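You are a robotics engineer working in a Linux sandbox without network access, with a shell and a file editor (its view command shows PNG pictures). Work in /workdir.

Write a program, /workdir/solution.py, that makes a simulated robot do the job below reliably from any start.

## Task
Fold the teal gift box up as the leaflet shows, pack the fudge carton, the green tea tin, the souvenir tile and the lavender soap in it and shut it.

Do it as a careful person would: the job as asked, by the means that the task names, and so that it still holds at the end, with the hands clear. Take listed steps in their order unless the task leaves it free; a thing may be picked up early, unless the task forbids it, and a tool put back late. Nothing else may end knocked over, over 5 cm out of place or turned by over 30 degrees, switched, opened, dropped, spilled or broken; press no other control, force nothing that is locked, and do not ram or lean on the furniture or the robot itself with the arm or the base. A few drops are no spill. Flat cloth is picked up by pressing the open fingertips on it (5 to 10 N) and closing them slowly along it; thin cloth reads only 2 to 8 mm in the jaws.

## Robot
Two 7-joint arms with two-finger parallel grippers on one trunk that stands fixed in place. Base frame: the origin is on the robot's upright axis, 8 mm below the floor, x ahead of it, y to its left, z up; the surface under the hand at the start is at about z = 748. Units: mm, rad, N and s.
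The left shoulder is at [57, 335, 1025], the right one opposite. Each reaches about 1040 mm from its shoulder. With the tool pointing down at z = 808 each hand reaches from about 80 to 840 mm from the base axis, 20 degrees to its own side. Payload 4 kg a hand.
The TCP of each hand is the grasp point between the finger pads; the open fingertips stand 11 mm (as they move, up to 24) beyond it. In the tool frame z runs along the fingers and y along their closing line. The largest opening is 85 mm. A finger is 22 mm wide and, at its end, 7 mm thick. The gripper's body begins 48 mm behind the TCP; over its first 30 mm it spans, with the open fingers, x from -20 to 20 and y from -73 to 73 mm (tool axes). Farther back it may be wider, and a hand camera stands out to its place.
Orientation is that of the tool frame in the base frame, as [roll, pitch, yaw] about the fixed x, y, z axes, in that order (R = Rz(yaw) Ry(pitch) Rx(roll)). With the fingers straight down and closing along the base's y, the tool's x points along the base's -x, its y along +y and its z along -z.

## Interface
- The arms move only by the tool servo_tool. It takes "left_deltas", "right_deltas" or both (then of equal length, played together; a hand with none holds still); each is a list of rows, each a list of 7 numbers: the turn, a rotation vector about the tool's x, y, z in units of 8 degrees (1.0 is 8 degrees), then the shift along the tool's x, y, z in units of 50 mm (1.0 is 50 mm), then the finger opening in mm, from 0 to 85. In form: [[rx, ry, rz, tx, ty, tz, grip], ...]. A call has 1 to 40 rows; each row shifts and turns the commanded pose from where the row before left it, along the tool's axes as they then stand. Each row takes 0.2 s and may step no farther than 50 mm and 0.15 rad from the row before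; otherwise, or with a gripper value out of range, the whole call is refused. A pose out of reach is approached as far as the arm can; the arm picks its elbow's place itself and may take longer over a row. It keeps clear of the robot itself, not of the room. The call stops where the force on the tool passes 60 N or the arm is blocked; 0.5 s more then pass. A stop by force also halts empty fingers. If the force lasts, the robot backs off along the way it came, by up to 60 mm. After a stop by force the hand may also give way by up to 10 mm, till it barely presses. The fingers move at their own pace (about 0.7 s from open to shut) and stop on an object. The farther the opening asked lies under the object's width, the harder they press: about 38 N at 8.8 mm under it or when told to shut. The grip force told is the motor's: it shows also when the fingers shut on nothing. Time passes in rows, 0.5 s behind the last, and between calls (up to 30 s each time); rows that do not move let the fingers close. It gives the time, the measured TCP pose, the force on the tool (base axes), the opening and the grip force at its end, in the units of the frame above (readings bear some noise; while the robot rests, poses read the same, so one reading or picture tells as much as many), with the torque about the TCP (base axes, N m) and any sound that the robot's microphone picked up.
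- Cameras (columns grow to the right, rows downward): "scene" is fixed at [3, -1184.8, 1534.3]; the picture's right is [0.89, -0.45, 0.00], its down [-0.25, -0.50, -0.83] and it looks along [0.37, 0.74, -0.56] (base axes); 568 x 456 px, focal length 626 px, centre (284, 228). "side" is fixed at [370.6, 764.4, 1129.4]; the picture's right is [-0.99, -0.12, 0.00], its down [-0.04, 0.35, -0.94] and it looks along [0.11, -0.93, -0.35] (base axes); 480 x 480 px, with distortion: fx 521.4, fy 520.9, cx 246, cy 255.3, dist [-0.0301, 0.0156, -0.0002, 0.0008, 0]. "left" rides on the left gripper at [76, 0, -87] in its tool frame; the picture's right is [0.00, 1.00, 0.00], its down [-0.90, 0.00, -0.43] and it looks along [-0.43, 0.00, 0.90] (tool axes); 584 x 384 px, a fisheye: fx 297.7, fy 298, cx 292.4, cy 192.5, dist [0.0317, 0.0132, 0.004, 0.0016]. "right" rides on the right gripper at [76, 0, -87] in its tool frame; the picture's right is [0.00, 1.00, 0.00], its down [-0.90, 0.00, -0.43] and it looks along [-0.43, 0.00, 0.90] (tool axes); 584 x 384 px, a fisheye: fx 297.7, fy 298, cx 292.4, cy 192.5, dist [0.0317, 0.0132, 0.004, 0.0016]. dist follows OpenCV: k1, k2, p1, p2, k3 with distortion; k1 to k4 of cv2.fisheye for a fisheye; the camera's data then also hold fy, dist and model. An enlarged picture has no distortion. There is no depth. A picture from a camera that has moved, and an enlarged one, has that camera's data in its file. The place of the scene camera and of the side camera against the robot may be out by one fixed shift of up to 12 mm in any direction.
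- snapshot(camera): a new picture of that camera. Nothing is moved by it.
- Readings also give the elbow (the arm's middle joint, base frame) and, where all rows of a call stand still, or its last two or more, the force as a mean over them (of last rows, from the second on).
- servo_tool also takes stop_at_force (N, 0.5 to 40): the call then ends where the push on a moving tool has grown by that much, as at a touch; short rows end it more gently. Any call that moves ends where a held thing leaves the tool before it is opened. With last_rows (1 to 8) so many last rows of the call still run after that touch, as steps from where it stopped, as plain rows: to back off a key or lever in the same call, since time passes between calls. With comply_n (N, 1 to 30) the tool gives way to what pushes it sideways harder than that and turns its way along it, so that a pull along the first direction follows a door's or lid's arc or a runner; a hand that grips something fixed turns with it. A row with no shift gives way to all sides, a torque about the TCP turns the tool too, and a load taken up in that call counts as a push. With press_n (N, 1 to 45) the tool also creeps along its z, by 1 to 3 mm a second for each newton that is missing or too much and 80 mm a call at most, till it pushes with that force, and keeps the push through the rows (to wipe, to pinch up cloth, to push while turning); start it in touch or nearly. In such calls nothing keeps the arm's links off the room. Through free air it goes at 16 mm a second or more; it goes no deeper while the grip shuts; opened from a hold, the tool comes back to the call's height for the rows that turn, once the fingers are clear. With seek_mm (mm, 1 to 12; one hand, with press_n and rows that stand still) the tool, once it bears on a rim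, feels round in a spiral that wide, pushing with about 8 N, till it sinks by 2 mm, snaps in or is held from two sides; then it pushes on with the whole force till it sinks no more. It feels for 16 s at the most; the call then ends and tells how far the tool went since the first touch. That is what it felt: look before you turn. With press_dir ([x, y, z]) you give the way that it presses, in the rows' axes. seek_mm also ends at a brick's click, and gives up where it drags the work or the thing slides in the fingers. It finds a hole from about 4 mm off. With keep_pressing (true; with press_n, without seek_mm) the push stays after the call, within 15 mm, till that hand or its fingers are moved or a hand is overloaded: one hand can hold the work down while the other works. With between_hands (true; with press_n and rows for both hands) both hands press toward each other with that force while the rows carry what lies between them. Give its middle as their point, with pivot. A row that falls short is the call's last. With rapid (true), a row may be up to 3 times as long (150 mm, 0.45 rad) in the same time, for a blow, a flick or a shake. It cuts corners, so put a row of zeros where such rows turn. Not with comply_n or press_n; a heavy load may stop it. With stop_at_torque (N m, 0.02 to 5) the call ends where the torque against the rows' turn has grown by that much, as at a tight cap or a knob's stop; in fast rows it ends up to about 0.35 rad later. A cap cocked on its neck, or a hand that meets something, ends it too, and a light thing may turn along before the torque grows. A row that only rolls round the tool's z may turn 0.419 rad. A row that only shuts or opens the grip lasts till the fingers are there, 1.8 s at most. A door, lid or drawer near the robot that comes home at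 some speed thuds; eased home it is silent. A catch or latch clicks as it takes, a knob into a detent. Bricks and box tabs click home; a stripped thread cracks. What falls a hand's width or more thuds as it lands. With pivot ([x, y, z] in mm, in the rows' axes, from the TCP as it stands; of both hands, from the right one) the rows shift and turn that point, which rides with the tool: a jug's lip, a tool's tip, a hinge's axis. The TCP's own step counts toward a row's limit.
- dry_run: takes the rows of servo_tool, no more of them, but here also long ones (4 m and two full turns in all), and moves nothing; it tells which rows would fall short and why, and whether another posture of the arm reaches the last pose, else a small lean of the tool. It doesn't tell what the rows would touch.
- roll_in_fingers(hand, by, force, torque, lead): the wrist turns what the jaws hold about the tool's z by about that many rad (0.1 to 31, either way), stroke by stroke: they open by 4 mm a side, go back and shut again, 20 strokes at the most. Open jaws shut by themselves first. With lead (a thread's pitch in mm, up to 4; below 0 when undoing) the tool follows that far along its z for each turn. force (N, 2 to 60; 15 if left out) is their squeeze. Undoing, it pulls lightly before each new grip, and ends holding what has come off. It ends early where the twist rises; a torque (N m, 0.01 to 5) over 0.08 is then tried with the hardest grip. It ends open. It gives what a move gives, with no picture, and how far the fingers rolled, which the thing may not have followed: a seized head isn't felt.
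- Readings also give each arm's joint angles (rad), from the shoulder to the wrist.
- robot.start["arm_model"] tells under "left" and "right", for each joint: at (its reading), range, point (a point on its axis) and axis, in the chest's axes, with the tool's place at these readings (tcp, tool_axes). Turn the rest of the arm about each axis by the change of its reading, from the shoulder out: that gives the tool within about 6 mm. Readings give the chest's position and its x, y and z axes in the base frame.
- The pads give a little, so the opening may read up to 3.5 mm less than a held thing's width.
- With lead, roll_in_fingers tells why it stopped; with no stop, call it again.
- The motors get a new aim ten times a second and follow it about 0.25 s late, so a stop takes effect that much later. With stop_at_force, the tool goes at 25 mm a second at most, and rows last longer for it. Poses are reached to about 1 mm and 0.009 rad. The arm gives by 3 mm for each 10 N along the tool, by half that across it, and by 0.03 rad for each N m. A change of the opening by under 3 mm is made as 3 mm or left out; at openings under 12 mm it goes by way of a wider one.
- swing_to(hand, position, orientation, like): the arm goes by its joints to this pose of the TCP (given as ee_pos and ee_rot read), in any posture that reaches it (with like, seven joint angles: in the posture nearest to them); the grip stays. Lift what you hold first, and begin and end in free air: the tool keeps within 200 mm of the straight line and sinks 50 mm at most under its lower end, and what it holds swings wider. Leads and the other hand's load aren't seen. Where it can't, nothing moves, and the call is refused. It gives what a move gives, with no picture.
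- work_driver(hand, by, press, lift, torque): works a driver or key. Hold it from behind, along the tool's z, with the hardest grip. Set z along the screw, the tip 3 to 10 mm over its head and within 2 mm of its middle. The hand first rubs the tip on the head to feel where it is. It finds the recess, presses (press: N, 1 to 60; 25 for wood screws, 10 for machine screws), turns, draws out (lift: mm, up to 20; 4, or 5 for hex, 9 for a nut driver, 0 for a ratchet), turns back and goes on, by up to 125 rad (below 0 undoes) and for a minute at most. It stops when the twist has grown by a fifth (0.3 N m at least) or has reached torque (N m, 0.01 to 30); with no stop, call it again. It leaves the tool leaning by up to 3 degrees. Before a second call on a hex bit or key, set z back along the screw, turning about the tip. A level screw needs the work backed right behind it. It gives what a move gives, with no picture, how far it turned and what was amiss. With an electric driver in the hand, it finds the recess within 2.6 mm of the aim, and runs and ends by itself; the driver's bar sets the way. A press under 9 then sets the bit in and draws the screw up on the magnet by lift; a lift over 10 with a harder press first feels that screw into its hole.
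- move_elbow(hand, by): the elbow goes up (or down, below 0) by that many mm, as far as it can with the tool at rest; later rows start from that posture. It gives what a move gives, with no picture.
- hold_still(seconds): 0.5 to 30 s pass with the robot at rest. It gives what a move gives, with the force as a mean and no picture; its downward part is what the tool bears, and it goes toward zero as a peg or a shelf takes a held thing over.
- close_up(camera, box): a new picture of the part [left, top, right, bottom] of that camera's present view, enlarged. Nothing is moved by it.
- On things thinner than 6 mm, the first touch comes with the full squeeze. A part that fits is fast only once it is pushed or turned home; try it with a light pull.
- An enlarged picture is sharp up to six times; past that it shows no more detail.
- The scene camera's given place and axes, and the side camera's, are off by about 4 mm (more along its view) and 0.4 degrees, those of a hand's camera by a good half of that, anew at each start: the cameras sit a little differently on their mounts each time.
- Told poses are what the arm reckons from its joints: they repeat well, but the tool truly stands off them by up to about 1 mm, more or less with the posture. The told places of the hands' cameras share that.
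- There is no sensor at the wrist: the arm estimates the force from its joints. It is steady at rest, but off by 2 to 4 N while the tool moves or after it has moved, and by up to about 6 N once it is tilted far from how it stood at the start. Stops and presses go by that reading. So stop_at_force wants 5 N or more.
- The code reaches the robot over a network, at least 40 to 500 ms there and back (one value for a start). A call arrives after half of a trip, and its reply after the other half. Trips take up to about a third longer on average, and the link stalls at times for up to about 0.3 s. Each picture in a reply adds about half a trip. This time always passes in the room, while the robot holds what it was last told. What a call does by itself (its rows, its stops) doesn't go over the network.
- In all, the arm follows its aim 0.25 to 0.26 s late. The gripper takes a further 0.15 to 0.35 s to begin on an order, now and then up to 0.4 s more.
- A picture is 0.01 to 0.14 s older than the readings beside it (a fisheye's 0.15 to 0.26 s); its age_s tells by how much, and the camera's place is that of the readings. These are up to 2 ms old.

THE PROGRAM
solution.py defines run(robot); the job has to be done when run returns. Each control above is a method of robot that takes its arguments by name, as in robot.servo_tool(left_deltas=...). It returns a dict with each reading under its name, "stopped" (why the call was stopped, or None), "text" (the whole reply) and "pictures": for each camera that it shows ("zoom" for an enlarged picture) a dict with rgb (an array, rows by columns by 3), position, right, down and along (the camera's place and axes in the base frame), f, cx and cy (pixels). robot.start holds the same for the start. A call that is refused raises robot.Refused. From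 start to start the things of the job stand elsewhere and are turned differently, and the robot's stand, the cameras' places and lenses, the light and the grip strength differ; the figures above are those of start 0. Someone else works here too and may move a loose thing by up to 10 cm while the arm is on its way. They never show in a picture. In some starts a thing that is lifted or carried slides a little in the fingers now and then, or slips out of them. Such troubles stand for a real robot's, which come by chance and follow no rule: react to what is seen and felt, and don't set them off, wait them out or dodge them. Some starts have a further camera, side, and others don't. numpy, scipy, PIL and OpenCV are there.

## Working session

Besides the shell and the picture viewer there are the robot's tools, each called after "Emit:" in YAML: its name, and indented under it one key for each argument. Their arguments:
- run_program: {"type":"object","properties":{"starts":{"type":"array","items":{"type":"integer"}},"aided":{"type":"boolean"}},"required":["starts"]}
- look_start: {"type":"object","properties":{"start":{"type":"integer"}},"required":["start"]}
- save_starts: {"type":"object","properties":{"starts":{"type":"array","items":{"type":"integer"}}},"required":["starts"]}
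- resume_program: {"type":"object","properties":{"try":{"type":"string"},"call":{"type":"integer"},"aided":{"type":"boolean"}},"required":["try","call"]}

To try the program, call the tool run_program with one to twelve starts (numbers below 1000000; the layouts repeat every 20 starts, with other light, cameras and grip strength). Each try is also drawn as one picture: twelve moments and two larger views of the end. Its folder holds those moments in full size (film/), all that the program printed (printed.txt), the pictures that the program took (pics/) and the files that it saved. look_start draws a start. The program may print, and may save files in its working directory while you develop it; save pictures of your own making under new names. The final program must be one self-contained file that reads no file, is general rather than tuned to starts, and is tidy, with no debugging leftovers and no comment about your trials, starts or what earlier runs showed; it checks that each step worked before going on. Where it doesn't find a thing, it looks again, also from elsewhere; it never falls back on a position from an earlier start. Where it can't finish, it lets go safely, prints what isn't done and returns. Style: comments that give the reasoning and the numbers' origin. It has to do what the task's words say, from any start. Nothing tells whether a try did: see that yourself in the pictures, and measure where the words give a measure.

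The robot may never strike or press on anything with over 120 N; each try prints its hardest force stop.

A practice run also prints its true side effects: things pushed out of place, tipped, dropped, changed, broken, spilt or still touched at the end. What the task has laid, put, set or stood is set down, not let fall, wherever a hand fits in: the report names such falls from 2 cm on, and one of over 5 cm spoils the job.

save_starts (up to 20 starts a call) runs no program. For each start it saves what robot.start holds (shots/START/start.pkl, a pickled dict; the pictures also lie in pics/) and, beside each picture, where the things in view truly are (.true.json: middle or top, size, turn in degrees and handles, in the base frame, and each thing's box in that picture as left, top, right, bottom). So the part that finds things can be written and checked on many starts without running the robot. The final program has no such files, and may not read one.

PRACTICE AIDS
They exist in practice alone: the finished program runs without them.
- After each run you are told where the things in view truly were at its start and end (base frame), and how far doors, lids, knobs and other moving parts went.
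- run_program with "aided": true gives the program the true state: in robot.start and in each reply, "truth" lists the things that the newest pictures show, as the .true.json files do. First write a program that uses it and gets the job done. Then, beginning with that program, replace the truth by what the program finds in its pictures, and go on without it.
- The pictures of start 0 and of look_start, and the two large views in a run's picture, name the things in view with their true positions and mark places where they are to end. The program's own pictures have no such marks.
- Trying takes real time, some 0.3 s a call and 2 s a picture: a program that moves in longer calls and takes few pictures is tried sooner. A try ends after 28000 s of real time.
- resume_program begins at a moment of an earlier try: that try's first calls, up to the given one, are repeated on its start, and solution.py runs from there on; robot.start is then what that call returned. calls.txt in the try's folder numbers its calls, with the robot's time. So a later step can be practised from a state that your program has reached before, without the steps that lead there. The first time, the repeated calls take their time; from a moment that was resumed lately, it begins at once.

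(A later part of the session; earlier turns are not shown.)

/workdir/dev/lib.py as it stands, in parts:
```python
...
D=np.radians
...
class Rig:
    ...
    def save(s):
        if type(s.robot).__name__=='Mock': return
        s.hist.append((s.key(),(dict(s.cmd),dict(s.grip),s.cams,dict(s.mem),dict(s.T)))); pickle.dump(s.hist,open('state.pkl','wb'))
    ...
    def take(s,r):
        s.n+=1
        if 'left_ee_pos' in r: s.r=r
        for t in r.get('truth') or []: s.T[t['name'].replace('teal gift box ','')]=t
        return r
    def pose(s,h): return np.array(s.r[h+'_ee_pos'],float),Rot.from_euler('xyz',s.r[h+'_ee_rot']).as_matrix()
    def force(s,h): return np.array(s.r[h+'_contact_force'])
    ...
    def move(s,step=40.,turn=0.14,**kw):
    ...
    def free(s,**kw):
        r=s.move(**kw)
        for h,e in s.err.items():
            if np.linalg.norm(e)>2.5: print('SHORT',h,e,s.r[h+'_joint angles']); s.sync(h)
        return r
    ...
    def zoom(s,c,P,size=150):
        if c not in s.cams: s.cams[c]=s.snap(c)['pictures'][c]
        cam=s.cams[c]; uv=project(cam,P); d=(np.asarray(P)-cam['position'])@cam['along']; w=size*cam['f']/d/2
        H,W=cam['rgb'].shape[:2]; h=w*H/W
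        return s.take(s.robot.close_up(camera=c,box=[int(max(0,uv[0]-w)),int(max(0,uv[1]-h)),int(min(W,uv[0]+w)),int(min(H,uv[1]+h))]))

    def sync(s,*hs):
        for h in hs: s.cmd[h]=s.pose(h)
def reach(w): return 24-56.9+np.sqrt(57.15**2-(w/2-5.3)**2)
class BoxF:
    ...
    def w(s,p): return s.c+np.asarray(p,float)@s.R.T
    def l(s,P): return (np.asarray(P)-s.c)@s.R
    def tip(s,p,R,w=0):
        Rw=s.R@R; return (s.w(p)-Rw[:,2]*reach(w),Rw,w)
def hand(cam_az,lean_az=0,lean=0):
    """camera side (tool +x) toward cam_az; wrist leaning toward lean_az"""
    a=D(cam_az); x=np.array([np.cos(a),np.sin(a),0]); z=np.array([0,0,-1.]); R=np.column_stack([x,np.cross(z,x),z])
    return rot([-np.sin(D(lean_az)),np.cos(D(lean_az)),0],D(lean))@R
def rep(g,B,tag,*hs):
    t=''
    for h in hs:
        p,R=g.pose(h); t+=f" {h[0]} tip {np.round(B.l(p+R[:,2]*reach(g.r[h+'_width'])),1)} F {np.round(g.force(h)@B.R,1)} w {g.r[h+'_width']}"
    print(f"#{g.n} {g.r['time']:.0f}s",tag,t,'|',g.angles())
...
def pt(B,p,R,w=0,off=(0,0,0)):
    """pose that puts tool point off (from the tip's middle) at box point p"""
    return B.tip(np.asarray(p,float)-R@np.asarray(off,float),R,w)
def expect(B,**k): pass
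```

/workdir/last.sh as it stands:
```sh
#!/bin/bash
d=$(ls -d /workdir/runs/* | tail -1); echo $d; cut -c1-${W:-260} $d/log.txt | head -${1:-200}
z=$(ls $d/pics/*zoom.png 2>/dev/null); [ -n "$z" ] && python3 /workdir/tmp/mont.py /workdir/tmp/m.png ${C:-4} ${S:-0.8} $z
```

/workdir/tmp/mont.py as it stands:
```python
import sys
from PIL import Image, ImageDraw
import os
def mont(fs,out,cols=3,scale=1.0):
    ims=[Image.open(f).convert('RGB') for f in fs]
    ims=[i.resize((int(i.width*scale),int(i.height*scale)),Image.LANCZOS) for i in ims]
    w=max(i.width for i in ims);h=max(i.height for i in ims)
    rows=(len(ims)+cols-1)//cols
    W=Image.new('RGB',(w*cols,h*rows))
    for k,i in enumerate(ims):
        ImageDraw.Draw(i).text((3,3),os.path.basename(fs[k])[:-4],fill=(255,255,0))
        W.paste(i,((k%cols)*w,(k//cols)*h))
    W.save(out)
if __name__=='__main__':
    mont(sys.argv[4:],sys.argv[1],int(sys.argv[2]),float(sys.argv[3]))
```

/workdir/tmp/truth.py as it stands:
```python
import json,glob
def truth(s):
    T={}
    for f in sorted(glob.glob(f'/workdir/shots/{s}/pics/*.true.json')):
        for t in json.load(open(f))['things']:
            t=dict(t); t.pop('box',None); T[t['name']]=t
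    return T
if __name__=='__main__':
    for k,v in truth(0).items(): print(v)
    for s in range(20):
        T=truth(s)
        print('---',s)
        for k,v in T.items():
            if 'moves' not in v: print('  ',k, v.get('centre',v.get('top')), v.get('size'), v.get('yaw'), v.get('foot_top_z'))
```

View /workdir/start0/pics/000_scene.png

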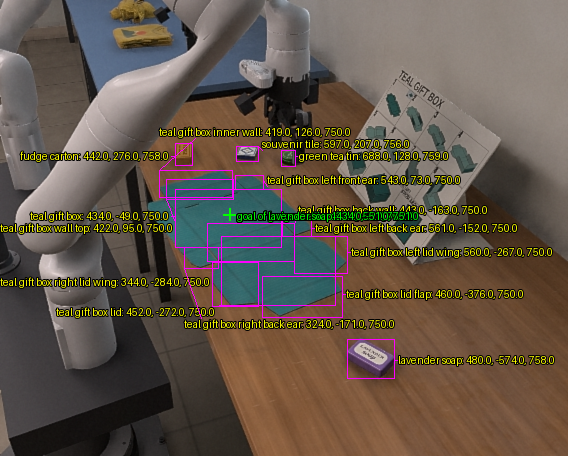

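```bash
cd /workdir && cat > dev/steps.py <<'EOF'
def boxf(g,z):
    b=g.T['teal gift box']; return BoxF([*b['centre'][:2],z],D(b['yaw']))
def sin(a): return np.sin(D(a))
def cos(a): return np.cos(D(a))
def wait(g,t):
    g.take(g.robot.hold_still(seconds=t)); g.save()
def toolpt(g,B,h,off=(0,0,0)):
    p,R=g.pose(h); return B.l(p+R@(np.array(off,float)+[0,0,reach(g.r[h+'_width'])]))
def pry(g,B,h,az,hinge,L,along,load,top,dz=5):
    out=np.array([cos(az),sin(az),0]); al=np.array(along,float)
    def P(u,z): return pt(B,out*(hinge+u)+al+[0,0,z],hand(az),0,(-11,0,0))
    def at():
        p=toolpt(g,B,h,(-11,0,0)); return np.array([p@out-hinge,p[2]])
    g.move(**{h:[P(L+6,-1.5),P(L,-2),P(L-load,-3)]},step=4); rep(g,B,'edge',h)
    z=-1
    while z<top:
        u=at()[0]; z+=dz
        du=np.sqrt(L*L-max(z-dz,0)**2)-np.sqrt(L*L-z*z)
        g.move(**{h:P(u-du-load,z-1)},step=6); rep(g,B,z,h)
def side(g,B,sx,over=128,y=15,h='left'):
    az=0 if sx>0 else 180
    def P(u,z,lean=0,y=y): return pt(B,[sx*(91.5+u),y,z],hand(az,az,lean),0,(-11,0,0))
    g.free(left=[P(63,90,y=-110),P(63,60),P(63,10)])
    pry(g,B,h,az,91.5,55,[0,y,0],9.5,37,6.5)
    g.move(left=[P(46,38),P(62,30),P(62,6,10)],step=10); rep(g,B,'regrab','left')
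    g.move(left=[P(47,6,10),P(42,16,10),P(35,24,10),P(22,32,10),P(0,35)],step=6); rep(g,B,'90','left')
    u=31.5/np.tan(D(over))+1.5/sin(over)-2
    g.move(left=[P(u,32)],step=5); rep(g,B,'over','left')
    wait(g,8)
    g.move(left=[P(15,38),P(20,90),P(20,90,y=-110)],step=20); rep(g,B,'rel')
    expect(B,**{'lr'[sx>0]+'s':78})
def ear(g,B,h,sx,sy,over=150,hold=8):
    def P(a,z=26,r=40,gap=0):
        a=D(a); d=np.array([-sx*np.sin(a),sy*np.cos(a),0]); n=np.array([sx*np.cos(a),sy*np.sin(a),0])
        R=hand(180)
        ext=11*abs(n[0])+12*abs(n[1])
        return B.tip(np.array([sx*91.5,sy*83.3,z])+d*r+n*(ext+1.5+gap),R)
    g.free(**{h:[P(0,90,gap=28),P(0,gap=28)]})
    g.move(**{h:[P(a) for a in range(0,over+1,10)]},step=12); rep(g,B,'ear',h)
    wait(g,hold)
    g.move(**{h:[P(over-20),P(110),P(80),P(80,90)]},step=20); rep(g,B,'rel')
    expect(B,**{'lr'[sx>0]+'fb'[sy>0]+'e':90})
EOF
cat > dev/e6.py <<'EOF'
def run(robot):
    g=Rig(robot); B=boxf(g,739); expect(B)
    RB=hand(-90,90,36)
    g.free(right=[B.tip([0,40,70],RB,40),B.tip([0,40,18],RB,40)])
    g.move(right=B.tip([0,40,-10],RB,40),step=4); rep(g,B,'hold','right')
    g.zoom('scene',B.w([0,-30,30]),400)
    side(g,B,-1)
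    side(g,B,1); g.zoom('side',B.w([0,-30,30]),300)
    B=boxf(g,739)
    ear(g,B,'left',1,-1,150); ear(g,B,'left',-1,-1,170)
    g.zoom('side',B.w([0,-30,30]),300);g.zoom('scene',B.w([0,-30,30]),400)
EOF
cat dev/lib.py dev/steps.py dev/e6.py > solution.py; python3 dev/mock.py 11
```

```text
   !! 2 table=10.0(right:inner)
#2 hold; #5 edge; #6 5.5; #7 12.0; #8 18.5; #9 25.0; #10 31.5;    !! 11 hands=5.8(L:xbox R:cam)
#11 38.0;    !! 12 hands=14.9(L:xbox R:cam)
#12 regrab; #13 90;    !! 14 hands=7.8(L:xbox R:cam)
#14 over; #16 rel; #18 edge; #19 5.5; #20 12.0; #21 18.5; #22 25.0; #23 31.5;    !! 24 hands=5.8(L:xbox R:cam)
#24 38.0;    !! 25 hands=14.9(L:xbox R:cam)
#25 regrab; #26 90;    !! 27 hands=7.8(L:xbox R:cam)
#27 over; #29 rel; #32 ear; #34 rel; #36 ear; #38 rel; time 94.00000000000001
```

```bash
cd /workdir && python3 - <<'EOF'
s=open('dev/steps.py').read()
s=s.replace("u=at()[0]; z+=dz","u=max(at()[0],np.sqrt(L*L-max(z,0)**2)-7); z+=dz").replace("over=128,y=15","over=128,y=0")
open('dev/steps.py','w').write(s)
EOF
cat dev/lib.py dev/steps.py dev/e6.py > solution.py; python3 dev/mock.py 11
```

```text
   !! 2 table=10.0(right:inner)
#2 hold; #5 edge; #6 5.5; #7 12.0; #8 18.5; #9 25.0; #10 31.5; #11 38.0; #12 regrab; #13 90;    !! 14 hands=12.2(L:xbox R:cam)
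#14 over; #16 rel; #18 edge; #19 5.5; #20 12.0; #21 18.5; #22 25.0; #23 31.5; #24 38.0; #25 regrab; #26 90;    !! 27 hands=12.2(L:xbox R:cam)
#27 over; #29 rel; #32 ear; #34 rel; #36 ear; #38 rel; time 88.79999999999998
```

Emit:
run_program:
  starts: [11]
  aided: true

```text
start 11: the program ran to its end; ended at 112 s after 40 calls; force stops 0; side effects: gr box is still touched; picture: runs/016_start11/film.png
truly, at the start (base frame, mm): teal gift box middle [467.0, 40.0, 740.0], turned -178.0 degrees; fudge carton middle [498.0, 310.0, 749.0], turned -111.0 degrees; teal gift box inside top [467.0, 38.0, 742.0], turned -178.0 degrees; green tea tin middle [289.0, 285.0, 749.0], turned -66.0 degrees; souvenir tile middle [628.0, 226.0, 747.0], turned 78.0 degrees; lavender soap middle [474.0, -396.0, 749.0], turned 43.0 degrees; teal gift box inner wall middle [460.0, 215.0, 740.0], turned to -0.0 degrees (shut 90.0, open 0.0); teal gift box wall top middle [461.0, 185.0, 740.0], turned to -0.0 degrees (shut 90.0, open 0.0); teal gift box front wall middle [462.0, 154.0, 740.0], turned to -0.0 degrees (shut 90.0, open 0.0); teal gift box lid middle [476.0, -184.0, 740.0], turned to 0.0 degrees (shut 90.0, open 0.0); teal gift box back wall middle [472.0, -75.0, 740.0], turned to -0.0 degrees (shut 90.0, open 0.0); teal gift box right lid wing middle [368.0, -192.0, 740.0], turned to 0.0 degrees (shut 90.0, open 0.0); teal gift box right back ear middle [353.0, -78.0, 740.0], turned to 0.0 degrees (shut 90.0, open 0.0); teal gift box left front ear middle [581.0, 157.0, 740.0], turned to -0.0 degrees (shut 90.0, open 0.0); teal gift box right front ear middle [343.0, 147.0, 740.0], turned to -0.0 degrees (shut 90.0, open 0.0); teal gift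 box left lid wing middle [585.0, -183.0, 740.0], turned to 0.0 degrees (shut 90.0, open 0.0)
truly, at the end (base frame, mm): teal gift box middle [472.0, 41.0, 740.0], turned -178.0 degrees; fudge carton middle [498.0, 310.0, 749.0], turned -111.0 degrees; teal gift box inside top [472.0, 40.0, 742.0], turned -178.0 degrees; green tea tin middle [289.0, 285.0, 749.0], turned -66.0 degrees; souvenir tile middle [628.0, 226.0, 747.0], turned 78.0 degrees; lavender soap middle [474.0, -396.0, 749.0], turned 43.0 degrees; teal gift box back wall middle [476.0, -73.0, 740.0], turned to 0.0 degrees (shut 90.0, open 0.0); teal gift box left front ear middle [545.0, 125.0, 777.0], turned to 93.6 degrees (shut 90.0, open 0.0); teal gift box left side middle [575.0, 45.0, 766.0], turned to 66.3 degrees (shut 90.0, open 0.0); teal gift box left back ear middle [579.0, -67.0, 765.0], turned to 0.0 degrees (shut 90.0, open 0.0); teal gift box front wall middle [468.0, 156.0, 740.0], turned to 0.1 degrees (shut 90.0, open 0.0); teal gift box right side middle [353.0, 37.0, 740.0], turned to 0.0 degrees (shut 90.0, open 0.0); teal gift box wall top middle [467.0, 186.0, 740.0], turned to -0.0 degrees (shut 90.0, open 0.0); teal gift box right back ear middle [357.0, -75.0, 740.0], turned to 0.0 degrees (shut 90.0, open 0.0); teal gift box inner wall middle [466.0, 217.0, 740.0], turned to -0.0 degrees (shut 90.0, open 0.0); teal gift box lid middle [480.0, -182.0, 740.0], turned to -0.0 degrees (shut 90.0, open 0.0)
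truly, parts that move: teal gift box inner wall turns from 90 (shut) to 0 (open) degrees: -0 at the start, -0 to -0 on the way, -0 at the end; teal gift box wall top turns from 90 (shut) to 0 (open) degrees: -0 at the start, -0 to -0 on the way, -0 at the end; teal gift box front wall turns from 90 (shut) to 0 (open) degrees: -0 at the start, -0 to 0.1 on the way, 0.1 at the end; teal gift box lid turns from 90 (shut) to 0 (open) degrees: 0 at the start, -0.1 to 0 on the way, -0 at the end; teal gift box back wall turns from 90 (shut) to 0 (open) degrees: -0 at the start, -0 to 0.1 on the way, 0 at the end; teal gift box right lid wing turns from 90 (shut) to 0 (open) degrees: 0 at the start, 0 to 0 on the way, 0 at the end; teal gift box right back ear turns from 90 (shut) to 0 (open) degrees: 0 at the start, 0 to 0 on the way, 0 at the end; teal gift box left front ear turns from 90 (shut) to 0 (open) degrees: -0 at the start, -0 to 157.9 on the way, 93.6 at the end
```

```bash
cd /workdir && ./last.sh
```

```text
/workdir/runs/016_start11
#2 5s hold  r tip [-1.  40.3  9.5] F [ 2.3  3.7 38.3] w 43.6 |  box [467.0, 40.0, 740.0]-178.0 tilt 0
#5 14s edge  l tip [-157.1   -0.7    1.9] F [-16.2  -0.7   0.9] w 0.0 | ls=2 box [467.0, 40.0, 740.0]-177.0 tilt 0
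#6 15s 5.5  l tip [-155.9   -1.     8.4] F [-14.2  -0.1   0.1] w 0.0 | ls=9 box [467.0, 40.0, 740.0]-177.0 tilt 0
#7 16s 12.0  l tip [-154.5   -1.3   15.1] F [-13.7  -1.    0.1] w 0.0 | ls=16 box [466.0, 40.0, 740.0]-177.0 tilt 0
#8 17s 18.5  l tip [-152.    -1.4   22.1] F [-13.7  -1.7   0.7] w 0.0 | ls=24 box [466.0, 40.0, 740.0]-177.0 tilt 0
#9 18s 25.0  l tip [-147.9   -1.5   29.3] F [-13.4  -0.5   2.8] w 0.0 | ls=32 box [466.0, 40.0, 740.0]-177.0 tilt 0
#10 18s 31.5  l tip [-142.4   -1.6   37.2] F [-11.   -1.5   5.4] w 0.0 | ls=42 box [466.0, 40.0, 740.0]-177.0 tilt 0
#11 19s 38.0  l tip [-134.3   -1.3   44.8] F [-10.7  -0.6   7.7] w 0.0 | ls=54 box [466.0, 40.0, 740.0]-177.0 tilt 0
#12 22s regrab  l tip [-163.7    0.7    5. ] F [ 0.2 -0.   1.4] w 0.0 | ls=24 box [466.0, 40.0, 740.0]-177.0 tilt 0
#13 25s 90  l tip [-102.9    0.8   36.5] F [-4.1  0.6  0.1] w 0.0 | ls=90 box [466.0, 40.0, 740.0]-177.0 tilt 0
#14 27s over  l tip [-79.5   0.2  33.9] F [-4.4 -1.1  1.1] w 0.0 | ls=126 box [466.0, 40.0, 740.0]-177.0 tilt 0
#16 39s rel  | ls=74 box [466.0, 41.0, 740.0]-177.0 tilt 0
#18 48s edge  l tip [158.    0.7  -0.2] F [17.2 -1.5 14.1] w 0.0 | ls=74 box [466.0, 41.0, 740.0]-177.0 tilt 0
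#19 49s 5.5  l tip [155.1  -0.1   2.9] F [ 8.9 -0.7 -0.2] w 0.0 | ls=74 rs=3 box [469.0, 41.0, 740.0]-178.0 tilt 0
#20 50s 12.0  l tip [153.5  -0.8   9.2] F [11.6 -1.6 -0.5] w 0.0 | ls=74 rs=9 box [470.0, 41.0, 740.0]-178.0 tilt 0
#21 51s 18.5  l tip [141.5   0.1  17.1] F [-0.3 -1.2  0.5] w 0.0 | ls=74 box [472.0, 41.0, 740.0]-178.0 tilt 0
#22 52s 25.0  l tip [134.2   0.5  24.3] F [-0.9  0.   0.3] w 0.0 | ls=74 box [472.0, 41.0, 740.0]-178.0 tilt 0
#23 53s 31.5  l tip [130.4   0.5  30.2] F [-1.5 -1.1 -0.5] w 0.0 | ls=74 box [472.0, 41.0, 740.0]-178.0 tilt 0
#24 54s 38.0  l tip [125.2   0.6  37.3] F [ 0.1 -0.7  0.1] w 0.0 | ls=74 box [472.0, 41.0, 740.0]-178.0 tilt 0
#25 56s regrab  l tip [163.8   0.6   4. ] F [-0.4 -0.5  0.5] w 0.0 | ls=74 box [472.0, 41.0, 740.0]-178.0 tilt 0
#26 59s 90  l tip [102.1   1.   34.6] F [-1.  -1.3  2.1] w 0.0 | ls=74 box [472.0, 41.0, 740.0]-178.0 tilt 0
#27 61s over  l tip [78.   0.1 31.5] F [-0.2 -0.8  0.4] w 0.0 | ls=74 box [472.0, 41.0, 740.0]-178.0 tilt 0
#29 72s rel  | ls=74 box [472.0, 41.0, 740.0]-178.0 tilt 0
#32 82s ear  l tip [ 56.7 -56.8  25.1] F [-0.6  0.1  0.2] w 0.0 | ls=74 box [472.0, 41.0, 740.0]-178.0 tilt 0
#34 93s rel  | ls=74 box [472.0, 41.0, 740.0]-178.0 tilt 0
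#36 100s ear  l tip [-70.5 -44.9  26.5] F [ 1.1 -1.9 -0.4] w 0.0 | lfe=158 ls=67 box [472.0, 41.0, 740.0]-178.0 tilt 0
#38 111s rel  | lfe=94 ls=66 box [472.0, 41.0, 740.0]-178.0 tilt 0
```

```bash
cd /workdir && python3 - <<'EOF'
s=open('dev/steps.py').read()
a=s.index("def pry"); b=s.index("def side")
s=s[:a]+'''def pry(g,B,h,az,hinge,L,along,N,zs):
    out=np.array([cos(az),sin(az),0]); al=np.array(along,float)
    def P(u,z): return pt(B,out*(hinge+u)+al+[0,0,z],hand(az),0,(-11,0,0))
    def arc(z): return np.sqrt(L*L-max(z,0)**2)
    f0=g.force(h); load=N/1.4
    g.move(**{h:[P(L+6,-1.5),P(L,-2),P(L-load,-3)]},step=4); rep(g,B,'edge',h)
    for z in zs:
        g.move(**{h:P(arc(z)-load,z)},step=2 if z<20 else 4); rep(g,B,(z,round(load,1)),h)
        f=(g.force(h)-f0)@B.R; n=f@out
        if f[2]<4 and not hasattr(g.robot,'mock'): load+=np.clip((N-n)/2,-3,2)
'''+s[b:]
s=s.replace("[0,y,0],9.5,37,6.5)","[0,y,0],17,(3,8,13,19,27,35))")
open('dev/steps.py','w').write(s)
EOF
cat > dev/e7.py <<'EOF'
def run(robot):
    g=Rig(robot); B=boxf(g,739); expect(B)
    P,R=g.cmd['right']
    g.move(right=(P+[0,0,-6],R),step=4); rep(g,B,'hold','right')
    side(g,B,1); g.zoom('side',B.w([0,-30,30]),300)
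    B=boxf(g,739)
    ear(g,B,'left',1,-1,160); ear(g,B,'left',-1,-1,170)
    g.zoom('side',B.w([0,-30,30]),300);g.zoom('scene',B.w([0,-30,30]),400)
EOF
cat dev/lib.py dev/steps.py dev/e7.py > solution.py; sed -n 14,18p runs/016_start11/calls.txt | cut -c1-150
```

```text
14 26.9 s servo_tool
15 35.4 s hold_still
16 39.1 s servo_tool
17 45.5 s servo_tool
18 47.6 s servo_tool
```

Emit:
resume_program:
  try: "016_start11"
  call: 16
  aided: true

```text
start 11: the program ran to its end; ended at 116 s after 27 calls; force stops 0; side effects: gr box is still touched; picture: runs/017_start11/film.png
truly, at the start (base frame, mm): teal gift box middle [467.0, 40.0, 740.0], turned -178.0 degrees; fudge carton middle [498.0, 310.0, 749.0], turned -111.0 degrees; teal gift box inside top [467.0, 38.0, 742.0], turned -178.0 degrees; green tea tin middle [289.0, 285.0, 749.0], turned -66.0 degrees; souvenir tile middle [628.0, 226.0, 747.0], turned 78.0 degrees; lavender soap middle [474.0, -396.0, 749.0], turned 43.0 degrees; teal gift box inner wall middle [460.0, 215.0, 740.0], turned to -0.0 degrees (shut 90.0, open 0.0); teal gift box wall top middle [461.0, 185.0, 740.0], turned to -0.0 degrees (shut 90.0, open 0.0); teal gift box front wall middle [462.0, 154.0, 740.0], turned to -0.0 degrees (shut 90.0, open 0.0); teal gift box lid middle [476.0, -184.0, 740.0], turned to 0.0 degrees (shut 90.0, open 0.0); teal gift box back wall middle [472.0, -75.0, 740.0], turned to -0.0 degrees (shut 90.0, open 0.0); teal gift box right lid wing middle [368.0, -192.0, 740.0], turned to 0.0 degrees (shut 90.0, open 0.0); teal gift box right back ear middle [353.0, -78.0, 740.0], turned to 0.0 degrees (shut 90.0, open 0.0); teal gift box left front ear middle [581.0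, 157.0, 740.0], turned to -0.0 degrees (shut 90.0, open 0.0); teal gift box right front ear middle [343.0, 147.0, 740.0], turned to -0.0 degrees (shut 90.0, open 0.0); teal gift box left lid wing middle [585.0, -183.0, 740.0], turned to 0.0 degrees (shut 90.0, open 0.0)
truly, at the end (base frame, mm): teal gift box middle [472.0, 41.0, 740.0], turned -177.0 degrees; fudge carton middle [498.0, 310.0, 749.0], turned -111.0 degrees; teal gift box inside top [472.0, 40.0, 742.0], turned -177.0 degrees; green tea tin middle [289.0, 285.0, 749.0], turned -66.0 degrees; souvenir tile middle [628.0, 226.0, 747.0], turned 78.0 degrees; lavender soap middle [474.0, -396.0, 749.0], turned 43.0 degrees; teal gift box back wall middle [477.0, -73.0, 740.0], turned to 0.0 degrees (shut 90.0, open 0.0); teal gift box left front ear middle [543.0, 126.0, 777.0], turned to 93.1 degrees (shut 90.0, open 0.0); teal gift box right side middle [369.0, 37.0, 765.0], turned to 65.2 degrees (shut 90.0, open 0.0); teal gift box left side middle [574.0, 46.0, 766.0], turned to 67.0 degrees (shut 90.0, open 0.0); teal gift box right back ear middle [374.0, -76.0, 765.0], turned to 0.1 degrees (shut 90.0, open 0.0); teal gift box left back ear middle [579.0, -66.0, 766.0], turned to 0.0 degrees (shut 90.0, open 0.0); teal gift box front wall middle [466.0, 156.0, 740.0], turned to 0.1 degrees (shut 90.0, open 0.0); teal gift box wall top middle [465.0, 186.0, 740.0], turned to 0.0 degrees (shut 90.0, open 0.0); teal gift box inner wall middle [464.0, 217.0, 740.0], turned to 0.0 degrees (shut 90.0, open 0.0); teal gift box right front ear middle [391.0, 123.0, 778.0], turned to 86.4 degrees (shut 90.0, open 0.0)
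truly, parts that move: teal gift box inner wall turns from 90 (shut) to 0 (open) degrees: -0 at the start, -0 to -0 on the way, 0 at the end; teal gift box wall top turns from 90 (shut) to 0 (open) degrees: -0 at the start, -0 to -0 on the way, 0 at the end; teal gift box front wall turns from 90 (shut) to 0 (open) degrees: -0 at the start, -0 to 0.1 on the way, 0.1 at the end; teal gift box lid turns from 90 (shut) to 0 (open) degrees: 0 at the start, 0 to 0 on the way, -0 at the end; teal gift box back wall turns from 90 (shut) to 0 (open) degrees: -0 at the start, -0 to -0 on the way, 0 at the end; teal gift box right lid wing turns from 90 (shut) to 0 (open) degrees: 0 at the start, 0 to 0 on the way, 0 at the end; teal gift box right back ear turns from 90 (shut) to 0 (open) degrees: 0 at the start, 0 to 0.1 on the way, 0.1 at the end; teal gift box left front ear turns from 90 (shut) to 0 (open) degrees: -0 at the start, -0 to 157.2 on the way, 93.1 at the end
```

```bash
cd /workdir && C=3 ./last.sh
```

```text
/workdir/runs/017_start11
#1 41s hold  r tip [-0.5 39.4  8.5] F [ 3.9  1.3 44.6] w 57.2 | ls=74 box [466.0, 41.0, 740.0]-177.0 tilt 0
#3 50s edge  l tip [156.5   0.3  -0.2] F [18.8 -0.8 12.5] w 0.0 | ls=74 box [467.0, 41.0, 740.0]-177.0 tilt 0
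#4 52s (3, 12.1)  l tip [154.6  -0.5   0.9] F [13.6  0.5 -0.4] w 0.0 | ls=74 rs=1 box [469.0, 41.0, 740.0]-177.0 tilt 0
#5 53s (8, 12.1)  l tip [153.5  -0.7   5.9] F [11.6 -0.9 -0.1] w 0.0 | ls=74 rs=6 box [469.0, 41.0, 740.0]-178.0 tilt 0
#6 54s (13, 12.1)  l tip [152.5  -0.7  11.1] F [11.7 -1.1 -0.1] w 0.0 | ls=74 rs=12 box [470.0, 41.0, 740.0]-178.0 tilt 0
#7 56s (19, 12.1)  l tip [150.8  -1.   16.5] F [12.3 -0.  -0.2] w 0.0 | ls=74 rs=18 box [470.0, 41.0, 740.0]-178.0 tilt 0
#8 57s (27, 12.1)  l tip [146.5  -1.1  26.4] F [11.6 -1.8  2.5] w 0.0 | ls=74 rs=29 box [471.0, 41.0, 740.0]-178.0 tilt 0
#9 58s (35, 12.1)  l tip [139.9  -1.1  35.6] F [10.5 -2.1  3.6] w 0.0 | ls=74 rs=40 box [471.0, 41.0, 740.0]-178.0 tilt 0
#10 60s regrab  l tip [164.9   0.3   5. ] F [-0.4  0.5 -0.3] w 0.0 | ls=74 rs=15 box [471.0, 41.0, 740.0]-178.0 tilt 0
#11 64s 90  l tip [105.1   0.7  36.1] F [ 4.2 -0.2  3.1] w 0.0 | ls=74 rs=84 box [471.0, 41.0, 740.0]-178.0 tilt 0
#12 65s over  l tip [82.3  0.7 32.3] F [ 4.4 -0.   0.6] w 0.0 | ls=74 rs=118 box [471.0, 41.0, 740.0]-178.0 tilt 0
#14 77s rel  | ls=74 rs=70 box [471.0, 41.0, 740.0]-178.0 tilt 0
#18 87s ear  l tip [ 64.  -51.3  26.7] F [-1.4 -1.1  1.1] w 0.0 | ls=74 rfe=147 rs=65 box [471.0, 41.0, 740.0]-177.0 tilt 0
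#20 98s rel  | ls=74 rfe=86 rs=65 box [472.0, 41.0, 740.0]-177.0 tilt 0
#22 105s ear  l tip [-69.2 -45.1  26.9] F [-0.7 -1.7  2.3] w 0.0 | lfe=157 ls=68 rfe=86 rs=65 box [472.0, 41.0, 740.0]-177.0 tilt 0
#24 116s rel  | lfe=93 ls=67 rfe=86 rs=65 box [472.0, 41.0, 740.0]-177.0 tilt 0
```

View /workdir/tmp/m.png

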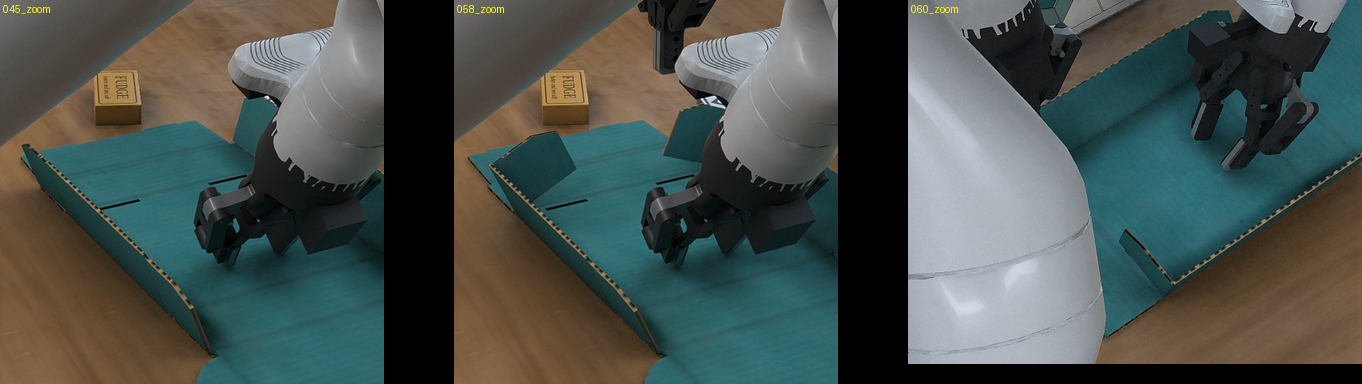

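```bash
cd /workdir && tail -4 runs/017_start11/calls.txt; head -3 runs/017_start11/calls.txt
```

```text
40 115.6 s servo_tool
41 115.7 s close_up
42 115.8 s snapshot
43 115.8 s close_up
1 3.4 s servo_tool
2 5.3 s servo_tool
3 5.4 s close_up
```

```bash
cd /workdir && sed -i "s/not hasattr(g.robot,'mock')/type(g.robot).__name__!='Mock'/" dev/steps.py && cat >> dev/steps.py <<'EOF'
def front(g,B,h='left'):
    def P(u,z,lean=0): return pt(B,[0,-(86.5+u),z],hand(-90,-90,lean),0,(-11,0,0))
    g.free(**{h:[P(60,100),P(125,60),P(125,10)]})
    pry(g,B,h,-90,86.5,115.3,[0,0,0],8,(4,12,24,38,52))
    g.move(**{h:[P(112,52),P(126,40,15),P(124,12,25)]},step=15); rep(g,B,'regrab',h)
    g.move(**{h:[P(110,12,25)]+[P(r*cos(a),r*sin(a),25) for a,r in((15,108),(30,104),(45,100))]},step=10); rep(g,B,'45',h)
    g.move(**{h:[P(r*cos(a),r*sin(a),l) for a,r,l in((60,98,25),(75,96,15),(90,96,10))]},step=12); rep(g,B,'90',h)
    expect(B,fw=90)
    for a in(30,60,90):
        g.move(**{h:[P(-3-40*sin(b),58+40*cos(b),10) for b in(a-15,a)]},step=8); rep(g,B,a,h)
EOF
cat > dev/e7.py <<'EOF'
def run(robot):
    g=Rig(robot); B=boxf(g,739); expect(B,ls=66,rs=66,lfe=90,rfe=90)
    RB=hand(-90,90,36)
    g.move(right=B.tip([0,40,30],RB,40),step=10); g.sync('right')
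    RB=hand(-90,90,42)
    g.free(right=B.tip([0,68,20],RB,40))
    g.move(right=B.tip([0,68,-3],RB,40),step=4); rep(g,B,'hold','right')
    B=boxf(g,739)
    front(g,B)
    g.zoom('side',B.w([0,-60,50]),300);g.zoom('scene',B.w([0,-60,50]),400)
EOF
cat dev/lib.py dev/steps.py dev/e7.py > solution.py; python3 dev/mock.py 11
```

```text
   !! 3 table=12.9(right:inner)
#3 hold; #5 edge; #6 (4, 5.7); #7 (12, 5.7); #8 (24, 5.7); #9 (38, 5.7); #10 (52, 5.7); #11 regrab; #12 45; #13 90; #14 30;    !! 15 box=-1.0(left:inner-iw)
#15 60;    !! 16 box=-0.1(left:inner-iw)
#16 90; time 44.4
```

Emit:
resume_program:
  try: "017_start11"
  call: 40
  aided: true

```text
start 11: the program ran to its end; ended at 146 s after 21 calls; force stops 0; side effects: gr box is still touched; picture: runs/018_start11/film.png
truly, at the start (base frame, mm): teal gift box middle [467.0, 40.0, 740.0], turned -178.0 degrees; fudge carton middle [498.0, 310.0, 749.0], turned -111.0 degrees; teal gift box inside top [467.0, 38.0, 742.0], turned -178.0 degrees; green tea tin middle [289.0, 285.0, 749.0], turned -66.0 degrees; souvenir tile middle [628.0, 226.0, 747.0], turned 78.0 degrees; lavender soap middle [474.0, -396.0, 749.0], turned 43.0 degrees; teal gift box inner wall middle [460.0, 215.0, 740.0], turned to -0.0 degrees (shut 90.0, open 0.0); teal gift box wall top middle [461.0, 185.0, 740.0], turned to -0.0 degrees (shut 90.0, open 0.0); teal gift box front wall middle [462.0, 154.0, 740.0], turned to -0.0 degrees (shut 90.0, open 0.0); teal gift box lid middle [476.0, -184.0, 740.0], turned to 0.0 degrees (shut 90.0, open 0.0); teal gift box back wall middle [472.0, -75.0, 740.0], turned to -0.0 degrees (shut 90.0, open 0.0); teal gift box right lid wing middle [368.0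, -192.0, 740.0], turned to 0.0 degrees (shut 90.0, open 0.0); teal gift box right back ear middle [353.0, -78.0, 740.0], turned to 0.0 degrees (shut 90.0, open 0.0); teal gift box left front ear middle [581.0, 157.0, 740.0], turned to -0.0 degrees (shut 90.0, open 0.0); teal gift box right front ear middle [343.0, 147.0, 740.0], turned to -0.0 degrees (shut 90.0, open 0.0); teal gift box left lid wing middle [585.0, -183.0, 740.0], turned to 0.0 degrees (shut 90.0, open 0.0)
truly, at the end (base frame, mm): teal gift box middle [471.0, 40.0, 740.0], turned -177.0 degrees; fudge carton middle [498.0, 311.0, 749.0], turned -112.0 degrees; teal gift box inside top [472.0, 38.0, 742.0], turned -177.0 degrees; green tea tin middle [289.0, 285.0, 749.0], turned -66.0 degrees; souvenir tile middle [628.0, 226.0, 747.0], turned 78.0 degrees; lavender soap middle [474.0, -396.0, 749.0], turned 43.0 degrees; teal gift box back wall middle [477.0, -74.0, 740.0], turned to 0.0 degrees (shut 90.0, open 0.0); teal gift box left front ear middle [543.0, 125.0, 777.0], turned to 93.0 degrees (shut 90.0, open 0.0); teal gift box right front ear middle [391.0, 121.0, 778.0], turned to 86.3 degrees (shut 90.0, open 0.0); teal gift box front wall middle [466.0, 154.0, 741.0], turned to 0.6 degrees (shut 90.0, open 0.0); teal gift box left back ear middle [579.0, -68.0, 766.0], turned to 0.0 degrees (shut 90.0, open 0.0); teal gift box right back ear middle [374.0, -78.0, 765.0], turned to 0.1 degrees (shut 90.0, open 0.0); teal gift box wall top middle [465.0, 185.0, 741.0], turned to -0.5 degrees (shut 90.0, open 0.0); teal gift box left side middle [574.0, 45.0, 766.0], turned to 67.0 degrees (shut 90.0, open 0.0); teal gift box right side middle [368.0, 35.0, 765.0], turned to 65.2 degrees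 (shut 90.0, open 0.0); teal gift box inner wall middle [463.0, 215.0, 741.0], turned to -0.2 degrees (shut 90.0, open 0.0)
truly, parts that move: teal gift box inner wall turns from 90 (shut) to 0 (open) degrees: -0 at the start, -0.2 to 13.8 on the way, -0.2 at the end; teal gift box wall top turns from 90 (shut) to 0 (open) degrees: -0 at the start, -0.5 to 14.9 on the way, -0.5 at the end; teal gift box front wall turns from 90 (shut) to 0 (open) degrees: -0 at the start, -0 to 14.1 on the way, 0.6 at the end; teal gift box lid turns from 90 (shut) to 0 (open) degrees: 0 at the start, 0 to 0 on the way, -0 at the end; teal gift box back wall turns from 90 (shut) to 0 (open) degrees: -0 at the start, -0 to -0 on the way, 0 at the end; teal gift box right lid wing turns from 90 (shut) to 0 (open) degrees: 0 at the start, 0 to 0 on the way, 0 at the end; teal gift box right back ear turns from 90 (shut) to 0 (open) degrees: 0 at the start, 0 to 0.1 on the way, 0.1 at the end; teal gift box left front ear turns from 90 (shut) to 0 (open) degrees: -0 at the start, -0 to 157.2 on the way, 93 at the end
```

```bash
cd /workdir && C=3 S=1 ./last.sh
```

```text
/workdir/runs/018_start11
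NOTE ['stopped in row 3 (right hand): the held thing left the tool; the commanded pose is now the measured one']
#4 121s hold  r tip [-0.7 67.5 10.2] F [ 0.5  2.9 29. ] w 40.3 | lfe=93 ls=67 rfe=86 rs=65 box [471.0, 40.0, 740.0]-177.0 tilt 0
#6 128s edge  l tip [  -1.8 -212.    -0.3] F [-0.7 -8.9  5.8] w 0.0 | lfe=93 ls=67 rfe=86 rs=65 box [471.0, 40.0, 740.0]-177.0 tilt 0
#7 129s (4, 5.7)  l tip [  -1.9 -211.9    4.5] F [-0.5 -9.5 -0.6] w 0.0 | fw=2 lfe=93 ls=67 rfe=86 rs=65 wt=0 box [471.0, 40.0, 740.0]-177.0 tilt 0
#8 131s (12, np.float64(5.6))  l tip [  -1.8 -211.    11.9] F [-0.8 -6.3  0.3] w 0.0 | fw=4 iw=2 lfe=93 ls=67 rfe=86 rs=65 wt=3 box [471.0, 40.0, 740.0]-177.0 tilt 0
#9 132s (24, np.float64(7.2))  l tip [  -1.7 -208.5   24.7] F [-1.6 -9.1  0.3] w 0.0 | fw=6 iw=7 lfe=93 ls=67 rfe=86 rs=65 wt=7 box [471.0, 39.0, 740.0]-177.0 tilt 0
#10 133s (38, np.float64(7.3))  l tip [  -1.7 -203.    39.4] F [ 0.  -6.9  1.9] w 0.0 | fw=10 iw=10 lfe=93 ls=67 rfe=86 rs=65 wt=11 box [471.0, 39.0, 740.0]-177.0 tilt 0
#11 135s (52, np.float64(8.5))  l tip [  -1.9 -195.5   52.6] F [-0.5 -7.5  2. ] w 0.0 | fw=14 iw=14 lfe=93 ls=67 rfe=86 rs=65 wt=15 box [471.0, 39.0, 740.0]-177.0 tilt 0
#12 137s regrab  l tip [  -1.6 -220.7    8.2] F [-0.1 -0.3  0.6] w 0.0 | fw=1 lfe=93 ls=67 rfe=86 rs=65 wt=-0 box [471.0, 39.0, 740.0]-177.0 tilt 0
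#13 139s 45  l tip [  -1.  -167.    67.2] F [ 0.3 -0.7 -1.3] w 0.0 | fw=1 lfe=93 ls=67 rfe=86 rs=65 wt=-0 box [471.0, 39.0, 740.0]-177.0 tilt 0
#14 142s 90  l tip [ -1.5 -97.9  94.7] F [-1.  -0.7  0.6] w 0.0 | fw=1 lfe=93 ls=67 rfe=86 rs=65 wt=-0 box [471.0, 40.0, 740.0]-177.0 tilt 0
#15 143s 30  l tip [ -1.3 -74.3  91.2] F [-0.2 -0.5  0.9] w 0.0 | fw=1 lfe=93 ls=67 rfe=86 rs=65 wt=-0 box [471.0, 40.0, 740.0]-177.0 tilt 0
#16 144s 60  l tip [ -1.  -59.6  77.4] F [-0.7 -1.3 -0.2] w 0.0 | fw=1 lfe=93 ls=67 rfe=86 rs=65 wt=-0 box [471.0, 40.0, 740.0]-177.0 tilt 0
#17 146s 90  l tip [ -0.7 -54.6  57. ] F [ 0.4 -1.1  1.5] w 0.0 | fw=1 lfe=93 ls=67 rfe=86 rs=65 wt=-0 box [471.0, 40.0, 740.0]-177.0 tilt 0
```

View /workdir/tmp/m.png

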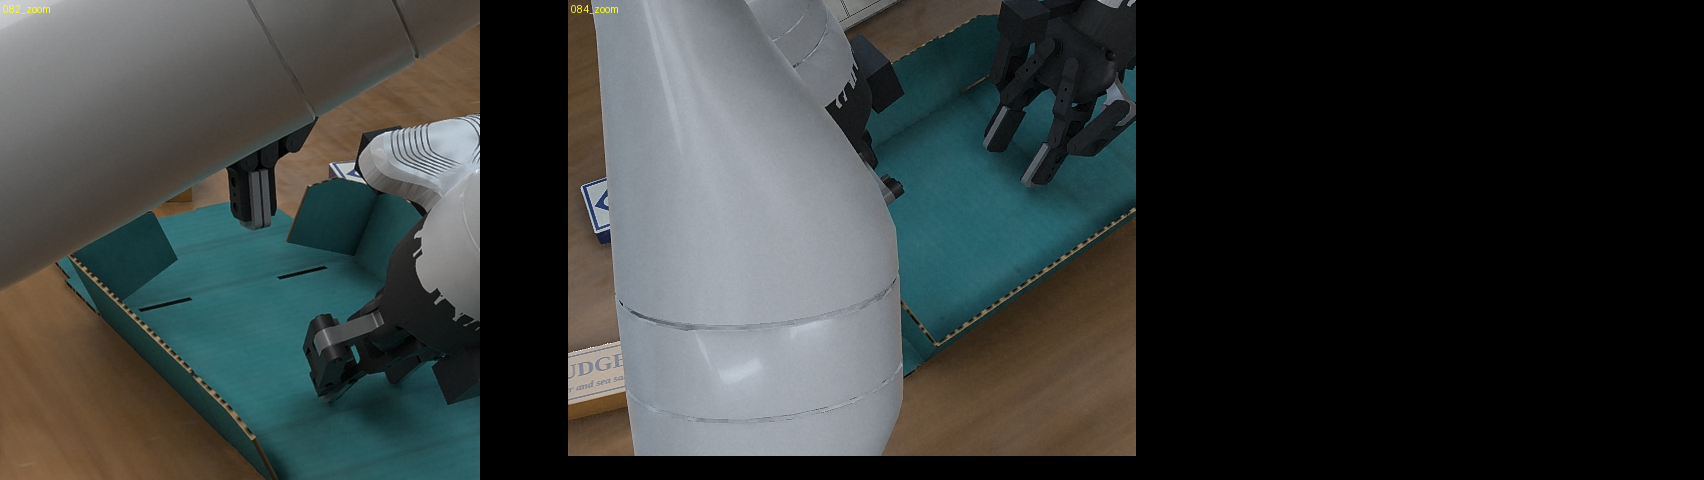

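```bash
cd /workdir && python3 - <<'EOF'
s=open('dev/steps.py').read()
s=s.replace("(z,round(load,1))","f'{z} {load:.1f}'")
a=s.index("def front")
s=s[:a]+'''def front(g,B,h='left',skip=False):
    def P(u,z,lean=0): return pt(B,[0,-(86.5+u),z],hand(-90,-90,lean),0,(-11,0,0))
    if not skip:
        g.free(**{h:[P(60,100),P(125,60),P(125,10)]})
        g.move(**{h:[P(121,-1.5),P(115,-2),P(109,-3),P(108,12)]},step=3); rep(g,B,'edge',h)
        g.move(**{h:[P(105,24),P(100,38),P(93,50)]},step=5)
    g.move(**{h:[P(83,57),P(72,60),P(62,60)]},step=5); rep(g,B,'bent',h)
    g.move(**{h:[P(90,70),P(118,45,15),P(126,8,25)]},step=15); rep(g,B,'regrab',h)
    g.move(**{h:[P(108,8,25)]+[P(r*cos(a),r*sin(a),25) for a,r in((15,104),(30,102),(45,98))]},step=10); rep(g,B,'45',h)
    g.move(**{h:[P(r*cos(a),r*sin(a),l) for a,r,l in((60,96,25),(75,94,15),(90,94,10))]},step=12); rep(g,B,'90',h)
    expect(B,fw=90,wt=45,iw=45)
    for a in(30,60,90):
        g.move(**{h:[P(-3-40*sin(b),58+40*cos(b),10) for b in(a-15,a)]},step=8); rep(g,B,a,h)
'''
open('dev/steps.py','w').write(s)
EOF
cat > dev/e7.py <<'EOF'
def run(robot):
    g=Rig(robot); B=BoxF([471,40,739],D(-177)); expect(B,ls=66,rs=66,lfe=90,rfe=90)
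    front(g,B,skip=True); h='left'
    def P(u,z,lean=0): return pt(B,[0,-(86.5+u),z],hand(-90,-90,lean),0,(-11,0,0))
    g.zoom('side',B.w([0,-60,50]),300)
    g.move(left=P(-56,42,10),step=6); rep(g,B,'more',h)
    g.move(left=P(-52,30,10),step=6); rep(g,B,'more',h)
    wait(g,4)
    g.zoom('side',B.w([0,-60,50]),300)
    g.move(left=[P(-52,80,10),P(-20,125,10)],step=10); rep(g,B,'rel',h)
    g.zoom('side',B.w([0,-60,50]),300)
EOF
cat dev/lib.py dev/steps.py dev/e7.py > solution.py; sed -n 49,53p runs/018_start11/calls.txt
```

```text
49 131.9 s servo_tool
50 133.3 s servo_tool
51 134.6 s servo_tool
52 136.7 s servo_tool
53 139.2 s servo_tool
```

Emit:
resume_program:
  try: "018_start11"
  call: 51
  aided: true

```text
start 11: the program ran to its end; ended at 160 s after 15 calls; force stops 0; side effects: gr box is still touched; picture: runs/019_start11/film.png
truly, at the start (base frame, mm): teal gift box middle [467.0, 40.0, 740.0], turned -178.0 degrees; fudge carton middle [498.0, 310.0, 749.0], turned -111.0 degrees; teal gift box inside top [467.0, 38.0, 742.0], turned -178.0 degrees; green tea tin middle [289.0, 285.0, 749.0], turned -66.0 degrees; souvenir tile middle [628.0, 226.0, 747.0], turned 78.0 degrees; lavender soap middle [474.0, -396.0, 749.0], turned 43.0 degrees; teal gift box inner wall middle [460.0, 215.0, 740.0], turned to -0.0 degrees (shut 90.0, open 0.0); teal gift box wall top middle [461.0, 185.0, 740.0], turned to -0.0 degrees (shut 90.0, open 0.0); teal gift box front wall middle [462.0, 154.0, 740.0], turned to -0.0 degrees (shut 90.0, open 0.0); teal gift box lid middle [476.0, -184.0, 740.0], turned to 0.0 degrees (shut 90.0, open 0.0); teal gift box back wall middle [472.0, -75.0, 740.0], turned to -0.0 degrees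 (shut 90.0, open 0.0); teal gift box right lid wing middle [368.0, -192.0, 740.0], turned to 0.0 degrees (shut 90.0, open 0.0); teal gift box right back ear middle [353.0, -78.0, 740.0], turned to 0.0 degrees (shut 90.0, open 0.0); teal gift box left front ear middle [581.0, 157.0, 740.0], turned to -0.0 degrees (shut 90.0, open 0.0); teal gift box right front ear middle [343.0, 147.0, 740.0], turned to -0.0 degrees (shut 90.0, open 0.0); teal gift box left lid wing middle [585.0, -183.0, 740.0], turned to 0.0 degrees (shut 90.0, open 0.0)
truly, at the end (base frame, mm): teal gift box middle [472.0, 40.0, 740.0], turned -177.0 degrees; fudge carton middle [498.0, 310.0, 749.0], turned -111.0 degrees; teal gift box inside top [472.0, 38.0, 742.0], turned -177.0 degrees; green tea tin middle [289.0, 285.0, 749.0], turned -66.0 degrees; souvenir tile middle [628.0, 226.0, 747.0], turned 78.0 degrees; lavender soap middle [474.0, -396.0, 749.0], turned 43.0 degrees; teal gift box back wall middle [477.0, -74.0, 740.0], turned to 0.0 degrees (shut 90.0, open 0.0); teal gift box left back ear middle [579.0, -68.0, 766.0], turned to 0.0 degrees (shut 90.0, open 0.0); teal gift box right back ear middle [374.0, -77.0, 765.0], turned to 0.1 degrees (shut 90.0, open 0.0); teal gift box left side middle [574.0, 45.0, 766.0], turned to 67.0 degrees (shut 90.0, open 0.0); teal gift box right front ear middle [391.0, 121.0, 778.0], turned to 86.3 degrees (shut 90.0, open 0.0); teal gift box right side middle [369.0, 35.0, 765.0], turned to 65.2 degrees (shut 90.0, open 0.0); teal gift box left front ear middle [543.0, 125.0, 777.0], turned to 93.0 degrees (shut 90.0, open 0.0); teal gift box inner wall middle [464.0, 204.0, 775.0], turned to 0.2 degrees (shut 90.0, open 0.0); teal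 gift box lid middle [482.0, -183.0, 740.0], turned to -0.0 degrees (shut 90.0, open 0.0); teal gift box front wall middle [466.0, 154.0, 746.0], turned to 11.6 degrees (shut 90.0, open 0.0)
truly, parts that move: teal gift box inner wall turns from 90 (shut) to 0 (open) degrees: -0 at the start, -0 to 13.8 on the way, 0.2 at the end; teal gift box wall top turns from 90 (shut) to 0 (open) degrees: -0 at the start, -0 to 71.5 on the way, 33.2 at the end; teal gift box front wall turns from 90 (shut) to 0 (open) degrees: -0 at the start, -0 to 14.1 on the way, 11.6 at the end; teal gift box lid turns from 90 (shut) to 0 (open) degrees: 0 at the start, 0 to 0 on the way, -0 at the end; teal gift box back wall turns from 90 (shut) to 0 (open) degrees: -0 at the start, -0 to -0 on the way, 0 at the end; teal gift box right lid wing turns from 90 (shut) to 0 (open) degrees: 0 at the start, 0 to 0 on the way, 0 at the end; teal gift box right back ear turns from 90 (shut) to 0 (open) degrees: 0 at the start, 0 to 0.1 on the way, 0.1 at the end; teal gift box left front ear turns from 90 (shut) to 0 (open) degrees: -0 at the start, -0 to 93.1 on the way, 93 at the end
```

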